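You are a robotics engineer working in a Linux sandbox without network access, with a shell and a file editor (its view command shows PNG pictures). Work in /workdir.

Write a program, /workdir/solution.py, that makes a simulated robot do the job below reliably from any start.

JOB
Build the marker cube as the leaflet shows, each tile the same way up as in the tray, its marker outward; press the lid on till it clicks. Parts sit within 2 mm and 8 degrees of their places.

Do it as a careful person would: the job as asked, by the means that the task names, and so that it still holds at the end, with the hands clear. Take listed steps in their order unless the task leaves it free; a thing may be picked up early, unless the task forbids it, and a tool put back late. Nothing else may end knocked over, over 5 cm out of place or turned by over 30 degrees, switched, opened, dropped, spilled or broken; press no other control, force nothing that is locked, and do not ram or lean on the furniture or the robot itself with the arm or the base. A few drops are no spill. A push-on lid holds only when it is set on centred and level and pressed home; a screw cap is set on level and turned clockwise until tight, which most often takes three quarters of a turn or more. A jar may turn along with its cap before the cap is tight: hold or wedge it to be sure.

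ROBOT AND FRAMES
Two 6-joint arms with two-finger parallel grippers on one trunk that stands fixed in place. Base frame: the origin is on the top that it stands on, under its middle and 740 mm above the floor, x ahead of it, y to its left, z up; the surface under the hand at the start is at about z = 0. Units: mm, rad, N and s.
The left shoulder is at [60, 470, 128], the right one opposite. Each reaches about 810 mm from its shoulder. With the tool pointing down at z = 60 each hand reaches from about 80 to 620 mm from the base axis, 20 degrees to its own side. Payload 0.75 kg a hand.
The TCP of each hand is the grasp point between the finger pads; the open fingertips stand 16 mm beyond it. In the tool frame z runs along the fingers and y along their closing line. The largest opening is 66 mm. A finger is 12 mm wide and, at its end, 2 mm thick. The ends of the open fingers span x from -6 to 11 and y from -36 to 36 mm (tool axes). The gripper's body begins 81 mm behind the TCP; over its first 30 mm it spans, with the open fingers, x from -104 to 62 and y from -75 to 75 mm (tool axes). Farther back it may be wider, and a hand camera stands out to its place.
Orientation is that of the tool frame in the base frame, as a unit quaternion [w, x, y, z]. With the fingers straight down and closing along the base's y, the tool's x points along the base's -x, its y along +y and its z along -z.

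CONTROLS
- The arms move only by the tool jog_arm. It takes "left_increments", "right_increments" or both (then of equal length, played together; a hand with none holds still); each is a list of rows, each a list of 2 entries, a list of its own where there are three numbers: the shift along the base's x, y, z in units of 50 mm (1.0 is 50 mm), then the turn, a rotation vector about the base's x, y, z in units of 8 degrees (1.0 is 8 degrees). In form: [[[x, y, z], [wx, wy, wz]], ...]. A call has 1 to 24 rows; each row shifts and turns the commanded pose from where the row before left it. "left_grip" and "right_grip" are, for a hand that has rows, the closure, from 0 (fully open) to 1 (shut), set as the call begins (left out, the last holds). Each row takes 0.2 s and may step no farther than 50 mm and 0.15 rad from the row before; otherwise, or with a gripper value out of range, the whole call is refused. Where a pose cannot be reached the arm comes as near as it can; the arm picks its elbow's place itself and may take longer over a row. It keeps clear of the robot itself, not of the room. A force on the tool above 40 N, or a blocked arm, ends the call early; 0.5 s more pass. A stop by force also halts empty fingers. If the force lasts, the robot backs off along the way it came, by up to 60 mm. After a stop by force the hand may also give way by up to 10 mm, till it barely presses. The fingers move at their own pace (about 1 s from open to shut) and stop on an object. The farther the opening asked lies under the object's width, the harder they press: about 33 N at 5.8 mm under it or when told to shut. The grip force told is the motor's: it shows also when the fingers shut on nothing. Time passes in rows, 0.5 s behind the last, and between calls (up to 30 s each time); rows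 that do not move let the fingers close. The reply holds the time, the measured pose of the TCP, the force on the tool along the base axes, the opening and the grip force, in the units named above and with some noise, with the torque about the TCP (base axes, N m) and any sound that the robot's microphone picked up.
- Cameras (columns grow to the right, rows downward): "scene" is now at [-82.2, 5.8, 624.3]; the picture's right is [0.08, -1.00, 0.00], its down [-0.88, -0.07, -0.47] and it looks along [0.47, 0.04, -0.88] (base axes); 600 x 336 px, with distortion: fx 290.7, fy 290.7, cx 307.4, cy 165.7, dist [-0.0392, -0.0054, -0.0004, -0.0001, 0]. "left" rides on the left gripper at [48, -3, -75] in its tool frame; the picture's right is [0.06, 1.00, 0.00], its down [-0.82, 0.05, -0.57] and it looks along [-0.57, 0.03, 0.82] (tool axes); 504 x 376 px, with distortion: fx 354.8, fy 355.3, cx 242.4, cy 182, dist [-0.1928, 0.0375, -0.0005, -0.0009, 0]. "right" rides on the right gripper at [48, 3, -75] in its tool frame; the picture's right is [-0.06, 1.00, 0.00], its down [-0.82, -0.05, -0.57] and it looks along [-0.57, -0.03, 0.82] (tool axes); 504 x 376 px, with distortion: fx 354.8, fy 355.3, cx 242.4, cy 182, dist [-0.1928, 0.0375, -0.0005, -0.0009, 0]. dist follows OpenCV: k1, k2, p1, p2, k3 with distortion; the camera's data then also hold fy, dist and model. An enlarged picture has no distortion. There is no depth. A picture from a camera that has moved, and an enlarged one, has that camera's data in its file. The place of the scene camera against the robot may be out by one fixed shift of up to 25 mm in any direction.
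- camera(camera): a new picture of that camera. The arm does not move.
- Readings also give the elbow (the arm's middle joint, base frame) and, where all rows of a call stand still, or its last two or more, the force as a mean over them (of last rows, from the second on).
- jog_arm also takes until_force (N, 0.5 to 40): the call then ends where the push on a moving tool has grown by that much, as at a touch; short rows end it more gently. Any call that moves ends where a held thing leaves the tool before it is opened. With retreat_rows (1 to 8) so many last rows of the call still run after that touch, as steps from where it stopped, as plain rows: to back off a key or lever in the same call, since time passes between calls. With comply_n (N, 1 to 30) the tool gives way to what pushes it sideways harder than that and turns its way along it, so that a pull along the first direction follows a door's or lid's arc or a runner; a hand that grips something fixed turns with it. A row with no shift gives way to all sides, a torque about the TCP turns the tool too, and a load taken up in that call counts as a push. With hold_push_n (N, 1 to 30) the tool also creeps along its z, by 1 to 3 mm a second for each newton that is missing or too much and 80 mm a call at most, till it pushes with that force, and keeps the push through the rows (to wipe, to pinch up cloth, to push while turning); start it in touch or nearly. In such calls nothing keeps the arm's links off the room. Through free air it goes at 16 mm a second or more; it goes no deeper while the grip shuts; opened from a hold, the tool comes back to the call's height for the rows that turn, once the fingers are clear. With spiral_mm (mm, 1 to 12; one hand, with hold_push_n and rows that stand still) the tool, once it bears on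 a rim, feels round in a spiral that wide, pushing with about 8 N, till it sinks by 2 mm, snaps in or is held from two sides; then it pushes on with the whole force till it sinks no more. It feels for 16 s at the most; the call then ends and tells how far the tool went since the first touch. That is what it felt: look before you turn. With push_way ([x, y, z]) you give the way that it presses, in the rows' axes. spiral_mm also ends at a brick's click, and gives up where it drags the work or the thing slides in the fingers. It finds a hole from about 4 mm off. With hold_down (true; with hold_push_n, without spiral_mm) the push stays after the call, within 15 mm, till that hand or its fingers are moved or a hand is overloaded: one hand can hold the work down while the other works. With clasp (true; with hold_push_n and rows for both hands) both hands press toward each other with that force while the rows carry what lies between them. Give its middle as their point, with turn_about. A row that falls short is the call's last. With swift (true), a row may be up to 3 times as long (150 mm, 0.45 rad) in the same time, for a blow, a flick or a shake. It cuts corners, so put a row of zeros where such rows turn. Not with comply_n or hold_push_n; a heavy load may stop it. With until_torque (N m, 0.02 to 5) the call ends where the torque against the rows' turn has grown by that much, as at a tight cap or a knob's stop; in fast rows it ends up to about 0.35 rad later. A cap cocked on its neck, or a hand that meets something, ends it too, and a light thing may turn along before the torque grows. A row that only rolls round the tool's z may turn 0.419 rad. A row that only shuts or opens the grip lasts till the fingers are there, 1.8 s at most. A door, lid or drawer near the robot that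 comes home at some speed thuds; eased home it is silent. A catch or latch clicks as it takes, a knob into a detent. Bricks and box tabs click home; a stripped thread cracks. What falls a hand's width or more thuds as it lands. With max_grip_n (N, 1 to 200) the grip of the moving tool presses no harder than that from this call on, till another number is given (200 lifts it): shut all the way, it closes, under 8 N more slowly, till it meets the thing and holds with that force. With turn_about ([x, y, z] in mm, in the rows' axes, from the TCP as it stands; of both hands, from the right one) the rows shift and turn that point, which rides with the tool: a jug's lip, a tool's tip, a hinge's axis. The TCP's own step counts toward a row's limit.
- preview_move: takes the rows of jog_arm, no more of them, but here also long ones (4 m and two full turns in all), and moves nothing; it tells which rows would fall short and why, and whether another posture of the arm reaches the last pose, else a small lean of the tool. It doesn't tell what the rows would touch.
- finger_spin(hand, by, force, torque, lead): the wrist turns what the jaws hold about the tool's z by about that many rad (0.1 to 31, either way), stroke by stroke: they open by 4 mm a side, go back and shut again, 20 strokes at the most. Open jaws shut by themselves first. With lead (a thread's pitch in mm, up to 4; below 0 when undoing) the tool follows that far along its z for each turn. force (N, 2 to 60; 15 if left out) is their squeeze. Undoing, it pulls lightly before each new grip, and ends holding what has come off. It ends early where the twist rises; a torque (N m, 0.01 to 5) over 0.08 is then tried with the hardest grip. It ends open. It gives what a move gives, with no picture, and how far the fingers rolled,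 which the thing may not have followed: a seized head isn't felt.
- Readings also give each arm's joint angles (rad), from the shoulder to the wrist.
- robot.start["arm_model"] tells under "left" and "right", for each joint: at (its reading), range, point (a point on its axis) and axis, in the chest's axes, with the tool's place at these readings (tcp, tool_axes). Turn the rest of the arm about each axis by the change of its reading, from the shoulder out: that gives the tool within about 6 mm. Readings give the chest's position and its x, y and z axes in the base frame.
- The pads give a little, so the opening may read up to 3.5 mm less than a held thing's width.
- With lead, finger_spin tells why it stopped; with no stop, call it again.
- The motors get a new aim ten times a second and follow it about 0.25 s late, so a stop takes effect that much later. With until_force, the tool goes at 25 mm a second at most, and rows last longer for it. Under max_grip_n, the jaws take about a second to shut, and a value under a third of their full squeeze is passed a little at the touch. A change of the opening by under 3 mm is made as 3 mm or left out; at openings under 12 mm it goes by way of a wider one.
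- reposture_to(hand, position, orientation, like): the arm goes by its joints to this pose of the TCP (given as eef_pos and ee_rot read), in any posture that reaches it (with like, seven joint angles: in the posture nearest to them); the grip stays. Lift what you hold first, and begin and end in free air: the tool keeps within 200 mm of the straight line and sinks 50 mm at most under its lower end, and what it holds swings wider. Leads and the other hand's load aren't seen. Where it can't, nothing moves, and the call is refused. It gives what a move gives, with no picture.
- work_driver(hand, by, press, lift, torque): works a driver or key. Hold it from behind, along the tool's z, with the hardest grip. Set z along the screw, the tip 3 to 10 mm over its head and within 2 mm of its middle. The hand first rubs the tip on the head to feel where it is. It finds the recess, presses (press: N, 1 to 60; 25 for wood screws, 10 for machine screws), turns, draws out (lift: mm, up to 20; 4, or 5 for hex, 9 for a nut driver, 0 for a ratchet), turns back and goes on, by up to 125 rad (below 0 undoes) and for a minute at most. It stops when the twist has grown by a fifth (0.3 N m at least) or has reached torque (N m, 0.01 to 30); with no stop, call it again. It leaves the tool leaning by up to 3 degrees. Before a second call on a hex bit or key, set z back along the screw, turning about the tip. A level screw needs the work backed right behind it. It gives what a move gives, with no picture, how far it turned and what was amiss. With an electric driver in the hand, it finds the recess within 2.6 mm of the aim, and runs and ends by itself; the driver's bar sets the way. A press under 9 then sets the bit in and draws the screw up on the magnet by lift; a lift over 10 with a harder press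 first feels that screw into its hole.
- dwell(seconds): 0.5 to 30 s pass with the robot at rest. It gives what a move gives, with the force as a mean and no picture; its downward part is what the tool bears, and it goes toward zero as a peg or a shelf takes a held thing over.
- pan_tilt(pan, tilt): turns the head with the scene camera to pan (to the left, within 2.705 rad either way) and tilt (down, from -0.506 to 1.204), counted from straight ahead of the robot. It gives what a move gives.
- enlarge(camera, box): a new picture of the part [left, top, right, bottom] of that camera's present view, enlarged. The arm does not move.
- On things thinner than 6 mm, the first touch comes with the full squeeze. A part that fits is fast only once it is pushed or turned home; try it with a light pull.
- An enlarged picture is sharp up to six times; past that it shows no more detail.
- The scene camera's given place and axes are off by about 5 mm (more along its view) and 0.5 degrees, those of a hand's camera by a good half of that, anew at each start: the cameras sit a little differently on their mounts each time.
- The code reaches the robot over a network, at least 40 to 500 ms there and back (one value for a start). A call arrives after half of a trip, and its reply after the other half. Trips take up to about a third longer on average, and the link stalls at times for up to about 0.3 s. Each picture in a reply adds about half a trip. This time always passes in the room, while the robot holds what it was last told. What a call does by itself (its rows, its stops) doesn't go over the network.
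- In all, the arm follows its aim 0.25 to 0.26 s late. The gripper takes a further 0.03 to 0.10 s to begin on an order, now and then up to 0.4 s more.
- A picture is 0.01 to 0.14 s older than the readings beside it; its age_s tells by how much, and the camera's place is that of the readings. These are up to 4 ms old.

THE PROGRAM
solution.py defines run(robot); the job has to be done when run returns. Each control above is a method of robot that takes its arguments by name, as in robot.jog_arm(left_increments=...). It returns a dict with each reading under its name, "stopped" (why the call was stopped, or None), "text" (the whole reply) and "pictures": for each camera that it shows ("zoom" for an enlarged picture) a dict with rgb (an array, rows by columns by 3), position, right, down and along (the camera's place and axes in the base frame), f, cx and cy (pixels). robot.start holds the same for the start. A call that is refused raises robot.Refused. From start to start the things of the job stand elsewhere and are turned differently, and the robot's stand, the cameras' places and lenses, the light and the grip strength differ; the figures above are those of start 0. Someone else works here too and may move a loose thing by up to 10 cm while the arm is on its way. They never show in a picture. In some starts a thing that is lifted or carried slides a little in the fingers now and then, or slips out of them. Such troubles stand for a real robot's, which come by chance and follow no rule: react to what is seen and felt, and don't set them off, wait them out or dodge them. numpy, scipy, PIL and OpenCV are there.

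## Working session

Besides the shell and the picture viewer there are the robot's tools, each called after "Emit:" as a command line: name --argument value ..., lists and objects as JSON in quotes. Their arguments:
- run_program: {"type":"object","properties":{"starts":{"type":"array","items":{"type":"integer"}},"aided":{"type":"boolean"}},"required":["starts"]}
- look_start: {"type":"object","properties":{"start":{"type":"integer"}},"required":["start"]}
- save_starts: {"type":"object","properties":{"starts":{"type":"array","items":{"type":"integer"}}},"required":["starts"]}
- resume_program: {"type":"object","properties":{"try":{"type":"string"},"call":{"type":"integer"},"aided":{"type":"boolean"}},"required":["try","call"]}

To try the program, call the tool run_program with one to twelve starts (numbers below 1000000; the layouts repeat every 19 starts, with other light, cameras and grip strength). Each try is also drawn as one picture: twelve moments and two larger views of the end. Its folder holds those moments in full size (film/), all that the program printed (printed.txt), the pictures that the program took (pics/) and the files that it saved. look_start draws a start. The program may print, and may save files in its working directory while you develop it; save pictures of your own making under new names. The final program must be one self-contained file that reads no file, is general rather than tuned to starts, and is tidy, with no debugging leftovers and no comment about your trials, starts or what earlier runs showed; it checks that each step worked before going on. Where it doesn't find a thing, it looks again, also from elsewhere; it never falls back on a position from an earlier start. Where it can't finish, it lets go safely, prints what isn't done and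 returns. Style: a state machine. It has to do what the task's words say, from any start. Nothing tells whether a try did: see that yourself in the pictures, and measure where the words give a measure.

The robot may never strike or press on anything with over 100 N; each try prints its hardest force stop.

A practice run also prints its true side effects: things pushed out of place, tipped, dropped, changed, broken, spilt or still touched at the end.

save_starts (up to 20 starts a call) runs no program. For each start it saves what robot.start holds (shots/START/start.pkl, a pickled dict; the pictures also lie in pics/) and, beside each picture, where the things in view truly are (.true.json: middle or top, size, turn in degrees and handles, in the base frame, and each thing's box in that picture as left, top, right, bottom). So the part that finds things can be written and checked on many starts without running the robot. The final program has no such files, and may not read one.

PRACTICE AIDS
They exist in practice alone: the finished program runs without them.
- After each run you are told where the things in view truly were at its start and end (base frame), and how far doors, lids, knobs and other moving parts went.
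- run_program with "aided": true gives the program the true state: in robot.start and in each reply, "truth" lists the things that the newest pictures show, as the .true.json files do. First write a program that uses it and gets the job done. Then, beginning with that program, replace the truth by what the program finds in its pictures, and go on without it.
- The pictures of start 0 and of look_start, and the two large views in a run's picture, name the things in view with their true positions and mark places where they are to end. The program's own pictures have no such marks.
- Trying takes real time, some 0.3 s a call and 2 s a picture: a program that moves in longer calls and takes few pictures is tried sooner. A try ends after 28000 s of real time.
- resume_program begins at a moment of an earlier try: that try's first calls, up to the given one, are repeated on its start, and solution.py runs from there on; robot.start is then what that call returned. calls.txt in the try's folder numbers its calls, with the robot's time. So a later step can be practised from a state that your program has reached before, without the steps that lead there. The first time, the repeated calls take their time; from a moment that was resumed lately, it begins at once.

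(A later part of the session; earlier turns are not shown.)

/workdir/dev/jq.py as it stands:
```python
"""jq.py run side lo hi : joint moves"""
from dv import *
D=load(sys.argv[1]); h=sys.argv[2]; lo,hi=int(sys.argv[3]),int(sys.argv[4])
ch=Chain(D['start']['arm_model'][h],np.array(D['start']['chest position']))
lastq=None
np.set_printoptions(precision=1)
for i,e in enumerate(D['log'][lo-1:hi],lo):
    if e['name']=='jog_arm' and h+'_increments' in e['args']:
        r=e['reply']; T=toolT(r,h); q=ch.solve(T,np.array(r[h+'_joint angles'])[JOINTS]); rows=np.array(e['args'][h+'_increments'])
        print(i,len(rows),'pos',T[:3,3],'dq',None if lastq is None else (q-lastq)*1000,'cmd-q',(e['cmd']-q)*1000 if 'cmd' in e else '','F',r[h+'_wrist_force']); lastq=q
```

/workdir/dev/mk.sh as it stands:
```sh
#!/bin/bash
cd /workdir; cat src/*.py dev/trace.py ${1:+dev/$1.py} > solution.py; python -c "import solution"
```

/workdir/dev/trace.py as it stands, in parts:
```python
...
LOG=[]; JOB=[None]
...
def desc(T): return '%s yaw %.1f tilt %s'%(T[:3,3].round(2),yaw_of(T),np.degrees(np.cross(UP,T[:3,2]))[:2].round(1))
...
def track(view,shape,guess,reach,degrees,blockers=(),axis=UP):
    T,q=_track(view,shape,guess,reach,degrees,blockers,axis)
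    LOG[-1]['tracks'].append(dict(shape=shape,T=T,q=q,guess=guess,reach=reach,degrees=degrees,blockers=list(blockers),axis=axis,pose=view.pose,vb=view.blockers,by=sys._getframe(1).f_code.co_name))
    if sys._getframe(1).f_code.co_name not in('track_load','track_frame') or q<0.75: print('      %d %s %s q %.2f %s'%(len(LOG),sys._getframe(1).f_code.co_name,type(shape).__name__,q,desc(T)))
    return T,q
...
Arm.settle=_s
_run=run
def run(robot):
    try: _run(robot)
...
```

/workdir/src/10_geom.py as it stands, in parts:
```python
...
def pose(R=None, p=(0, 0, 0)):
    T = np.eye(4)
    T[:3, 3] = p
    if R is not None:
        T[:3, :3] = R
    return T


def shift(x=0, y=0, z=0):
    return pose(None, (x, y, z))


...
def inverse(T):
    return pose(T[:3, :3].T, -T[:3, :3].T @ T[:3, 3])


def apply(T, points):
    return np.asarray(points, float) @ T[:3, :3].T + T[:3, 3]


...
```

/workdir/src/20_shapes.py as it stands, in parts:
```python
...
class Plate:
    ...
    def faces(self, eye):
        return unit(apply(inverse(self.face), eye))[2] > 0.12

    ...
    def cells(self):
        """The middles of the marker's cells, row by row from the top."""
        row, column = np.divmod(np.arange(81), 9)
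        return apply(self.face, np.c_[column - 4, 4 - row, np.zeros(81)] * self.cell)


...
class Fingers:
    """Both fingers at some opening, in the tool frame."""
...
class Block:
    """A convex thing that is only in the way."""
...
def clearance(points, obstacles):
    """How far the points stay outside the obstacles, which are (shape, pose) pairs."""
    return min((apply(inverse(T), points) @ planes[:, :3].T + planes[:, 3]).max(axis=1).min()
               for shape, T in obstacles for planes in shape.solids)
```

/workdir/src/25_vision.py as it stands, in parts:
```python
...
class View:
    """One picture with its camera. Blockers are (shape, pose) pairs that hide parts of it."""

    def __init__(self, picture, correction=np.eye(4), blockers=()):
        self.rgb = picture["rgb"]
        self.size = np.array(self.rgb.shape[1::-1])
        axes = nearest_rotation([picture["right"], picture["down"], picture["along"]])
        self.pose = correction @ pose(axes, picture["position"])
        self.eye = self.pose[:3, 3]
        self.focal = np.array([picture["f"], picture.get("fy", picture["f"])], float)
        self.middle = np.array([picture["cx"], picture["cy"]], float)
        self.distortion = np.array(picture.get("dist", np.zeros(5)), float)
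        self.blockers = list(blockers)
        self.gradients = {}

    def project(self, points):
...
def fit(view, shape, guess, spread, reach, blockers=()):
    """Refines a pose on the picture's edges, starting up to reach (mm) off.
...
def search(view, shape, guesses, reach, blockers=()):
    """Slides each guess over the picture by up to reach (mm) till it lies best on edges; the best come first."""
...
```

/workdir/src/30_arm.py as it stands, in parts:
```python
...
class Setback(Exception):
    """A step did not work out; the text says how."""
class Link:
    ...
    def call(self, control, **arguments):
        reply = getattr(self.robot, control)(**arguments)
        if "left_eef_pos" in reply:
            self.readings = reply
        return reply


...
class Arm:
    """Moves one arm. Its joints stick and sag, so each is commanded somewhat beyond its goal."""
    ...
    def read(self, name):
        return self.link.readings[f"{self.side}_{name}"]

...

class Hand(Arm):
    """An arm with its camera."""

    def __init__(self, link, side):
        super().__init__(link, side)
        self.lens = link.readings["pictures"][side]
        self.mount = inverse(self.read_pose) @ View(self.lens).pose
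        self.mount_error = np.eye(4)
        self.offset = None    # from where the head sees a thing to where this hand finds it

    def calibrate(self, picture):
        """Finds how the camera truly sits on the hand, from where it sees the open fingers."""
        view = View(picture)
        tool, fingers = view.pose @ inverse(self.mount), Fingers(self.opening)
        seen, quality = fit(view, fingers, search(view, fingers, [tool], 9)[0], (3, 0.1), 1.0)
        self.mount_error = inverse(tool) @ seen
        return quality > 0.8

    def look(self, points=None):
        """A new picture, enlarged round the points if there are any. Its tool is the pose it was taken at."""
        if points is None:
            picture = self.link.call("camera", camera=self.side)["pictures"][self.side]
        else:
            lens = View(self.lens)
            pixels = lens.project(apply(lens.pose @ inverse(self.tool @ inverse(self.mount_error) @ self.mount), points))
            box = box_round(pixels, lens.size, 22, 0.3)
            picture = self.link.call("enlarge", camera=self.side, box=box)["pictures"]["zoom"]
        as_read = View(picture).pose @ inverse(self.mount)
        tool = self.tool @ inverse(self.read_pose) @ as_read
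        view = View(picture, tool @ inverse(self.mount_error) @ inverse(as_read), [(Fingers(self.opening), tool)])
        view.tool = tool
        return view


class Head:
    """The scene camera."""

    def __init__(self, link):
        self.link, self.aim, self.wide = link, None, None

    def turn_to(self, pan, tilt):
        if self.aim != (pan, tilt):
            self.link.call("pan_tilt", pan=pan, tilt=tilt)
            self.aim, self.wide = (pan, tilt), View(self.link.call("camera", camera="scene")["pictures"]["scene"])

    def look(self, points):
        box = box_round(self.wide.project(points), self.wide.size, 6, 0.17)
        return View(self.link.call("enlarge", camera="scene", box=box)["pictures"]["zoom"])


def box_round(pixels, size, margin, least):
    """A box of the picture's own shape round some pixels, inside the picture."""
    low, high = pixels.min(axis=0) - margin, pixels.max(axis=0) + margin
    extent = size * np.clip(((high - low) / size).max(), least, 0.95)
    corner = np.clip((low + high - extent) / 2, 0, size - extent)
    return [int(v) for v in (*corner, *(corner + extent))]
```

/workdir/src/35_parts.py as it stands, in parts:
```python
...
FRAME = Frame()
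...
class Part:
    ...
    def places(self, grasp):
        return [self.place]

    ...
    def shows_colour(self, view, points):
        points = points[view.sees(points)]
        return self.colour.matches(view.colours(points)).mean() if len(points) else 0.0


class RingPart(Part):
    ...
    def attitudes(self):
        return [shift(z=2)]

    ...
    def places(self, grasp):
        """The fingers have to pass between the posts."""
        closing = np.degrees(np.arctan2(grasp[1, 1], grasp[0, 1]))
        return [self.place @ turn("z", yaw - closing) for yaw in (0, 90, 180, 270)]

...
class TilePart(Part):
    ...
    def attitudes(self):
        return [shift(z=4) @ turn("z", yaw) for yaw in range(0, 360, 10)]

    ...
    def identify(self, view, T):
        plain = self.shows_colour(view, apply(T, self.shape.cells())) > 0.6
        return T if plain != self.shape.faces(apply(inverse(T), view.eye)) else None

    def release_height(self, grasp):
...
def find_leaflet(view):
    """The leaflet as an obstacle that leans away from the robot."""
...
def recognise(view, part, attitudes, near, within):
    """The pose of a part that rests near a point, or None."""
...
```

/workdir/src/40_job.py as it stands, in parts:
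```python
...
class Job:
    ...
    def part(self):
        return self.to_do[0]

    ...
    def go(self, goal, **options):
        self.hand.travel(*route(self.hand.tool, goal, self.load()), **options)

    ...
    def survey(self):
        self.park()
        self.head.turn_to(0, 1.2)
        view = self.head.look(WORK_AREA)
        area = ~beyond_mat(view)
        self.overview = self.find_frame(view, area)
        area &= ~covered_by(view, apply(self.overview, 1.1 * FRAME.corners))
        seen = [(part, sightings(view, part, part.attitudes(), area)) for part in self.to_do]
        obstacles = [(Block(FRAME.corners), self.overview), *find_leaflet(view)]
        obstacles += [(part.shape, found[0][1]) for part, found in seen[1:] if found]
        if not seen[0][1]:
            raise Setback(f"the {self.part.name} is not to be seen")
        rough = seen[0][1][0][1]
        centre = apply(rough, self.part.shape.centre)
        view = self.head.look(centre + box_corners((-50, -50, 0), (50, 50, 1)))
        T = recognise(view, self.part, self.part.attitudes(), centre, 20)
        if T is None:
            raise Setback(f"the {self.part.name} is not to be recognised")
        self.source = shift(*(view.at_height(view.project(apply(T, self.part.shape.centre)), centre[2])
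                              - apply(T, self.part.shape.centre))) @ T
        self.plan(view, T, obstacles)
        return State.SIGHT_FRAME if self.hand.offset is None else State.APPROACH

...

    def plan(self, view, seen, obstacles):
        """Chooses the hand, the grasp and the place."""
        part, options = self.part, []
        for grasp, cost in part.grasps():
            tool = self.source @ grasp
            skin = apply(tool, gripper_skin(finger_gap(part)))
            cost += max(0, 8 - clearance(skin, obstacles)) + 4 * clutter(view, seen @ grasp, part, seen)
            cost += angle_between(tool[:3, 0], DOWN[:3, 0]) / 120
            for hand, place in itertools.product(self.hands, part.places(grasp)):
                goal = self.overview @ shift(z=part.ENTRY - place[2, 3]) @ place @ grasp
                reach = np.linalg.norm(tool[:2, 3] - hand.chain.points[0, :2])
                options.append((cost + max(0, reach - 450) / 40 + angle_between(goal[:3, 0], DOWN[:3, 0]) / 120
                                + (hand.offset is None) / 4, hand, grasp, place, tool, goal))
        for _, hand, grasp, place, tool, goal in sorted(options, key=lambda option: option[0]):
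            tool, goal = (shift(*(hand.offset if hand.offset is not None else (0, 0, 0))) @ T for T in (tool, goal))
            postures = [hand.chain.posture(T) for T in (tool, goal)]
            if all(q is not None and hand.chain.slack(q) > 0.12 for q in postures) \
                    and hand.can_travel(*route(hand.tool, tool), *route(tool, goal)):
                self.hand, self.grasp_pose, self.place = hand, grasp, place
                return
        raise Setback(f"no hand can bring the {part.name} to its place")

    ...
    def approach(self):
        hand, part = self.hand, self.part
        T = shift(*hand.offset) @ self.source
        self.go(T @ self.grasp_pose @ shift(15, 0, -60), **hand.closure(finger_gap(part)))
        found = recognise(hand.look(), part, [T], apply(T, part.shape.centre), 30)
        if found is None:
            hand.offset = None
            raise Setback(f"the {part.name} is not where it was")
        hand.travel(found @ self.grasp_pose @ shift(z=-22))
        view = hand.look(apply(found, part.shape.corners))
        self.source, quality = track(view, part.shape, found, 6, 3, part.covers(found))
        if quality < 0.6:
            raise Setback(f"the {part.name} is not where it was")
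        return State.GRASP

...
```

```bash
cd /workdir; python - <<'E'
s=open('src/25_vision.py').read()
s=s.replace('''    def __init__(self, picture, correction=np.eye(4), blockers=()):''','''    def __init__(self, picture, camera=None, blockers=()):''').replace('''        self.pose = correction @ pose(axes, picture["position"])
''','''        self.pose = pose(axes, picture["position"]) if camera is None else camera
''')
open('src/25_vision.py','w').write(s)
s=open('src/30_arm.py').read()
a=s.index("class Hand(Arm)"); b=s.index("class Head:")
s=s[:a]+'''class Hand(Arm):
    """An arm with its camera."""

    def __init__(self, link, side):
        super().__init__(link, side)
        self.lens = link.readings["pictures"][side]
        self.mount = inverse(self.read_pose) @ View(self.lens).pose
        self.offset = None    # from where the head sees a thing to where this hand finds it

    def calibrate(self, picture):
        """Finds how the camera truly sits on the hand, from where it sees the open fingers."""
        view, fingers = View(picture, self.mount), Fingers(self.opening)
        seen, quality = fit(view, fingers, search(view, fingers, [np.eye(4)], 9)[0], (3, 0.1), 1.0)
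        if quality > 0.8:
            self.mount = inverse(seen) @ self.mount
        return quality > 0.8

    def look(self, points=None):
        """A new picture, enlarged round the points if there are any."""
        tool = self.tool
        if points is None:
            picture = self.link.call("camera", camera=self.side)["pictures"][self.side]
        else:
            wide = View(self.lens, tool @ self.mount)
            box = box_round(wide.project(points), wide.size, 22, 0.3)
            picture = self.link.call("enlarge", camera=self.side, box=box)["pictures"]["zoom"]
        return View(picture, tool @ self.mount, [(Fingers(self.opening), tool)])


'''+s[b:]
open('src/30_arm.py','w').write(s)
s=open('src/40_job.py').read()
s=s.replace("view.tool","self.hand.tool")
open('src/40_job.py','w').write(s)
s=open('dev/trace.py').read()
s=s.replace("_run=run\n","""_send=Arm.send
def _sd(self,commands,*a,**k):
    _send(self,commands,*a,**k); LOG[-1]['cmd']=self.command-self.misreading
Arm.send=_sd
_run=run
""")
open('dev/trace.py','w').write(s)
E
dev/mk.sh
```

```text
(no output)
```

Emit:
run_program --starts '[6]'

```text
start 6: the program ran to its end; ended at 259 s after 178 calls; force stops 0; side effects: none; picture: runs/015_start6/film.png
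truly, at the start (base frame, mm): cube frame middle [182.0, -6.0, 25.0], turned -86.0 degrees; brass ballast middle [110.0, 25.0, 7.0], turned 11.0 degrees; rubber damper middle [93.0, 232.0, 9.0], turned -90.0 degrees; motion sensor middle [185.0, 232.0, 9.0], turned -90.0 degrees; red marker tile middle [188.0, -151.0, 26.0], turned -87.0 degrees; green marker tile middle [102.0, -239.0, 26.0], turned -87.0 degrees; yellow marker tile middle [192.0, -235.0, 26.0], turned -87.0 degrees; orange marker tile middle [98.0, -155.0, 26.0], turned -87.0 degrees; cube lid middle [164.0, 152.0, 11.0], turned -56.0 degrees; marker cube leaflet middle [399.0, 50.0, 133.0], turned -97.0 degrees; cube core tray middle [145.0, 190.0, 6.0], turned -90.0 degrees; marker tile tray middle [145.0, -195.0, 7.0], turned -87.0 degrees
truly, at the end (base frame, mm): cube frame middle [182.0, -8.0, 25.0], turned -86.0 degrees; brass ballast middle [182.0, -8.0, 13.0], turned 19.0 degrees; rubber damper middle [182.0, -8.0, 25.0], turned -161.0 degrees; motion sensor middle [182.0, -8.0, 34.0], turned -129.0 degrees; red marker tile middle [158.0, -10.0, 28.0], turned -86.0 degrees; green marker tile middle [184.0, -32.0, 28.0], turned 4.0 degrees; yellow marker tile middle [206.0, -7.0, 28.0], turned 94.0 degrees; orange marker tile middle [98.0, -156.0, 26.0], turned -87.0 degrees; cube lid middle [102.0, 151.0, 11.0], turned -58.0 degrees; marker tile tray middle [145.0, -195.0, 7.0], turned -87.0 degrees; cube core tray middle [145.0, 190.0, 6.0], turned -90.0 degrees; marker cube leaflet middle [399.0, 50.0, 133.0], turned -97.0 degrees
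-0.2 -0.2]
      145 recognise Plate q 0.98 [ 186.97 -241.18    3.97] yaw -87.5 tilt [-0.   0.1]
      145 recognise Plate q 1.00 [ 186.74 -240.98    4.72] yaw 92.6 tilt [-0.2 -0.1]
      145 recognise Plate q 0.98 [ 186.94 -241.15    4.05] yaw -87.5 tilt [-0.   0.1]
      145 recognise Plate q 1.00 [ 190.98 -244.56   -0.73] yaw 91.8 tilt [-1.8 -2.2]
   plan right source [ 186.96 -241.17    4.  ] yaw -87.5 tilt [-0.   0.1] tool yaw 2 tip [ 0.  0. 35.] place yaw -176
146 APPROACH yellow tile t=204
      148 recognise Plate q 0.85 [ 196.18 -244.04    5.35] yaw -88.4 tilt [-0.1 -0.3]
      150 approach Plate q 0.99 [ 195.65 -243.46    5.87] yaw -88.3 tilt [-0.2 -0.5]
150 GRASP yellow tile t=211
   settle 1 left [-0.27 -0.55 -0.04]
154 CARRY yellow tile t=218
      157 best_frame Frame q 0.73 [193.26 -14.87   2.92] yaw -87.1 tilt [ 0.8 -0.9]
157 ENGAGE yellow tile t=225
   159 in frame [-0.97 -0.15 43.84] yaw 0.1 tilt [0.4 0.3] z 49.84 F [6.6, 17.7, 1.2] tip [ 0.15  0.24 34.98]
   settle 4 left [0.15 0.09 3.1 ]
   165 in frame [-0.24  0.12 40.55] yaw 0.2 tilt [0.5 0.4] z 46.55 F [-1.9, -8.5, -0.1] tip [ 0.14  0.26 34.97]
165 RELEASE yellow tile t=235
   167 in frame [-0.26 -0.39 12.96] yaw -0.1 tilt [-0.5  0.2] z 18.96 F [0.9, 2.1, 5.2] tip [ 0.13  0.2  35.07]
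169 INSPECT yellow tile t=241
      170 inspect Plate q 1.00 [217.09 -14.05  10.13] yaw 93.0 tilt [ 0.7 -0.7]
INSPECT yellow tile 1.0 [-0.23 -0.02  0.5 ] yaw -0.0 tilt [ 0.4 -0. ]
170 SURVEY orange tile t=241
      173 best_frame Frame q 0.50 [ 88.58 386.58   9.07] yaw -131.3 tilt [2.8 2.4]
      173 best_frame Frame q 0.39 [ 30.52 383.1    4.42] yaw -66.0 tilt [-0.7  0.6]
      173 best_frame Frame q 0.76 [177.17 -12.92   1.04] yaw -86.1 tilt [-0.1 -0. ]
      174 recognise Plate q 0.89 [  90.87 -159.88    8.35] yaw 92.9 tilt [0.6 0.8]
      174 recognise Plate q 0.92 [  92.33 -161.11    5.91] yaw -87.6 tilt [-0.1 -0. ]
      174 recognise Plate q 0.94 [  91.7  -160.59    7.17] yaw 92.7 tilt [0.1 0.2]
      174 recognise Plate q 0.92 [  92.31 -161.09    5.98] yaw -87.6 tilt [-0.1 -0. ]
      174 recognise Plate q 1.00 [  93.81 -162.37    4.17] yaw 92.2 tilt [-1.2 -1.3]
   plan right source [  93.86 -162.42    4.01] yaw 92.2 tilt [-1.2 -1.3] tool yaw -178 tip [ 0.  0. 35.] place yaw -86
175 APPROACH orange tile t=249
      178 recognise Plate q 0.46 [ 105.83 -159.45    6.28] yaw 91.4 tilt [ 1.  -0.9]
approach: the orange tile is not where it was
178 RECOVER orange tile t=259
178 FINISH orange tile t=259
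```

```bash
cd /workdir; python - <<'E'
s=open('src/35_parts.py').read()
s=s.replace('''        plain = self.shows_colour(view, apply(T, self.shape.cells())) > 0.6
        return T if plain != self.shape.faces(apply(inverse(T), view.eye)) else None
''','''        """Accepts the pose if the side that it turns to the camera is plain or marked as it should be."""
        marked = apply(inverse(T), view.eye)[1] < 0
        middle = self.shape.cells() * [0.8, 1 if marked else -1, 1]
        return T if (self.shows_colour(view, apply(T, middle)) < 0.6) == marked else None
''')
open('src/35_parts.py','w').write(s)
s=open('src/40_job.py').read()
s=s.replace('''        obstacles = [(Block(FRAME.corners), self.overview), *find_leaflet(view)]
        obstacles += [''','''        self.obstacles = [(Block(FRAME.corners), self.overview), *find_leaflet(view)]
        self.obstacles += [''').replace("self.plan(view, T, obstacles)","self.plan(view, T, self.hands)").replace("def plan(self, view, seen, obstacles):","def plan(self, view, seen, hands):").replace("clearance(skin, obstacles)","clearance(skin, self.obstacles)").replace("itertools.product(self.hands, part.places(grasp))","itertools.product(hands, part.places(grasp))")
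s=s.replace('''        found = recognise(hand.look(), part, [T], apply(T, part.shape.centre), 30)
        if found is None:
            hand.offset = None
            raise Setback(f"the {part.name} is not where it was")
''','''        view, centre = hand.look(), apply(T, part.shape.centre)
        found = recognise(view, part, [T], centre, 20)
        if found is None:
            found = recognise(view, part, part.attitudes(), centre, 60)
            if found is None:
                hand.offset = None
                raise Setback(f"the {part.name} is not where it was")
            self.source = shift(*-hand.offset) @ found
            self.plan(view, found, [hand])
            self.go(found @ self.grasp_pose @ shift(z=-45))
''')
open('src/40_job.py','w').write(s)
s=open('dev/trace.py').read()
s=s.replace("if sys._getframe(1).f_code.co_name not in('track_load','track_frame') or q<0.75:","by=sys._getframe(1).f_code.co_name\n    if by in('approach','inspect') or by in('track_load','track_frame') and q<0.7:")
s=s.replace("_run=run\n","""def _show(name):
    f=globals()[name]
    def g(*a,**k):
        n=len(LOG[-1]['tracks']); r=f(*a,**k); qs=[round(t['q'],2) for t in LOG[-1]['tracks'][n:]]
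        if name=='recognise' or r[1]>0.5: print('      %d %s'%(len(LOG),name),qs,None if r is None else desc(r[0] if isinstance(r,tuple) else r))
        return r
    globals()[name]=g
_show('recognise'); _show('best_frame')
_run=run
""")
open('dev/trace.py','w').write(s)
E
dev/mk.sh
```

```text
(no output)
```

Emit:
run_program --starts '[6]'

```text
start 6: the program ran to its end; ended at 313 s after 219 calls; force stops 0; side effects: none; picture: runs/016_start6/film.png
truly, at the start (base frame, mm): cube frame middle [182.0, -6.0, 25.0], turned -86.0 degrees; brass ballast middle [110.0, 25.0, 7.0], turned 11.0 degrees; rubber damper middle [93.0, 232.0, 9.0], turned -90.0 degrees; motion sensor middle [185.0, 232.0, 9.0], turned -90.0 degrees; red marker tile middle [188.0, -151.0, 26.0], turned -87.0 degrees; green marker tile middle [102.0, -239.0, 26.0], turned -87.0 degrees; yellow marker tile middle [192.0, -235.0, 26.0], turned -87.0 degrees; orange marker tile middle [98.0, -155.0, 26.0], turned -87.0 degrees; cube lid middle [164.0, 152.0, 11.0], turned -56.0 degrees; marker cube leaflet middle [399.0, 50.0, 133.0], turned -97.0 degrees; cube core tray middle [145.0, 190.0, 6.0], turned -90.0 degrees; marker tile tray middle [145.0, -195.0, 7.0], turned -87.0 degrees
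truly, at the end (base frame, mm): cube frame middle [182.0, -8.0, 25.0], turned -86.0 degrees; brass ballast middle [182.0, -8.0, 13.0], turned 7.0 degrees; red marker tile middle [158.0, -9.0, 28.0], turned -87.0 degrees; cube lid middle [182.0, -8.0, 51.0], turned -86.0 degrees; marker tile tray middle [145.0, -196.0, 7.0], turned -87.0 degrees; cube core tray middle [145.0, 190.0, 6.0], turned -90.0 degrees; marker cube leaflet middle [399.0, 50.0, 133.0], turned -97.0 degrees
6] [176.66 -11.72   1.1 ] yaw -86.3 tilt [0.1 0. ]
      174 recognise [0.92, 0.92, 0.88, 0.92, 1.0] [  92.63 -161.19    5.02] yaw -87.7 tilt [-0.1  0. ]
   plan right source [  92.95 -161.46    4.  ] yaw -87.7 tilt [-0.1  0. ] tool yaw 2 tip [ 0.  0. 35.] place yaw -86
175 APPROACH orange tile t=248
      177 recognise [0.9] [ 104.15 -160.41    6.52] yaw -88.6 tilt [ 0.  -0.2]
      179 approach Plate q 1.00 [ 103.84 -160.3     7.28] yaw -88.5 tilt [ 0.1 -0.5]
179 GRASP orange tile t=256
   settle 1 left [ 0.57 -0.22 -0.09]
183 CARRY orange tile t=263
      185 best_frame [0.77] [191.49 -14.17   3.41] yaw -87.4 tilt [ 0.6 -0.1]
185 ENGAGE orange tile t=267
   187 in frame [-0.2  -0.21 47.84] yaw 0.1 tilt [ 0.6 -0.6] z 53.84 F [0.7, 1.4, 5.4] tip [ 0.11  0.45 35.16]
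   settle 0 left [0.17 0.18 3.84]
   189 in frame [ 0.23  0.12 38.39] yaw -0.2 tilt [ 1.2 -0.7] z 44.39 F [-0.1, -2.4, 3.8] tip [ 0.11  0.47 35.16]
189 RELEASE orange tile t=272
   191 in frame [-0.47 -0.15 10.47] yaw 0.0 tilt [ 0.1 -0.1] z 16.47 F [0.6, 2.7, 5.1] tip [ 0.09  0.42 35.28]
193 INSPECT orange tile t=278
      194 inspect Plate q 1.00 [190.35   9.51  10.44] yaw -177.4 tilt [ 0.5 -0. ]
INSPECT orange tile 1.0 [-0.36  0.04  0.67] yaw 0.1 tilt [ 0.2 -0.1]
194 SURVEY lid t=278
      196 best_frame [0.66] [176.63 -12.48   0.92] yaw -86.2 tilt [0.2 0. ]
      197 recognise [1.0, 1.0, 1.0, 1.0, 1.0] [157.88 146.91  12.69] yaw -55.9 tilt [0.2 0.1]
   plan left source [159.01 147.57  10.  ] yaw -55.9 tilt [0.2 0.1] tool yaw 34 tip [ -0. -13.  -2.] place yaw 4
198 APPROACH lid t=283
      200 recognise [1.0] [172.72 157.07  13.37] yaw -57.4 tilt [-0.3 -0.3]
      202 approach Plate q 1.00 [171.32 157.13  13.59] yaw -57.5 tilt [-0.3 -0.4]
202 GRASP lid t=291
   settle 2 left [-0.07  0.87 -0.95]
207 CARRY lid t=299
      209 best_frame [0.86] [192.9   -1.65   3.59] yaw -87.5 tilt [-0.1 -0.4]
209 ENGAGE lid t=302
   211 in frame [ 0.4   0.81 11.14] yaw 0.1 tilt [-0.4  0.2] z 61.14 F [1.3, -5.0, 6.5] tip [  0.13 -11.92  -2.65]
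   settle 1 left [ 0.13 -0.39  3.1 ]
   214 in frame [-0.13 -0.54  2.5 ] yaw 0.0 tilt [-0.1  1. ] z 52.50 F [-0.7, 1.0, 3.1] tip [  0.12 -11.91  -2.64]
214 RELEASE lid t=307
   216 in frame [-0.05 -0.47  1.98] yaw -0.0 tilt [-0.2 -0. ] z 51.98 F [4.1, -18.0, 4.5] tip [  0.12 -11.92  -2.64]
218 INSPECT lid t=312
      219 inspect Plate q 1.00 [192.47  -1.68  55.41] yaw -87.6 tilt [-0.1 -0.3]
INSPECT lid 1.0 [ 0.01 -0.55  0.14] yaw -0.2 tilt [ 0.2 -0. ]
219 FINISH lid t=312
```

```bash
cd /workdir; ls; ls src dev runs; wc -l src/*
```

```text
dev
pics
runs
shots
solution.py
src
start0
dev:
a.png
an1.py
an2.py
an3.py
an4.py
an5.py
an6.py
an7.py
an8.py
an9.py
b.png
common.py
dv.py
e1.py
e2.py
e3.py
e4.py
e5.py
e6.py
e7.py
e8.py
explib.py
jq.py
kin.py
m0.png
m18.png
m9.png
mk.sh
mont.py
ov.py
plot.py
t1.py
t2.py
trace.py
vis0.py

runs:
002_start1
003_start0
004_start0
005_start0
006_start3
007_start0
007_start1
007_start2
008_start4
008_start5
009_start6
010_start6
011_start6
012_start6
013_start6
014_start6
015_start6
016_start6

src:
00_head.py
10_geom.py
20_shapes.py
25_vision.py
30_arm.py
35_parts.py
40_job.py
   14 src/00_head.py
   67 src/10_geom.py
  191 src/20_shapes.py
  234 src/25_vision.py
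  319 src/30_arm.py
  224 src/35_parts.py
  297 src/40_job.py
 1346 total
```

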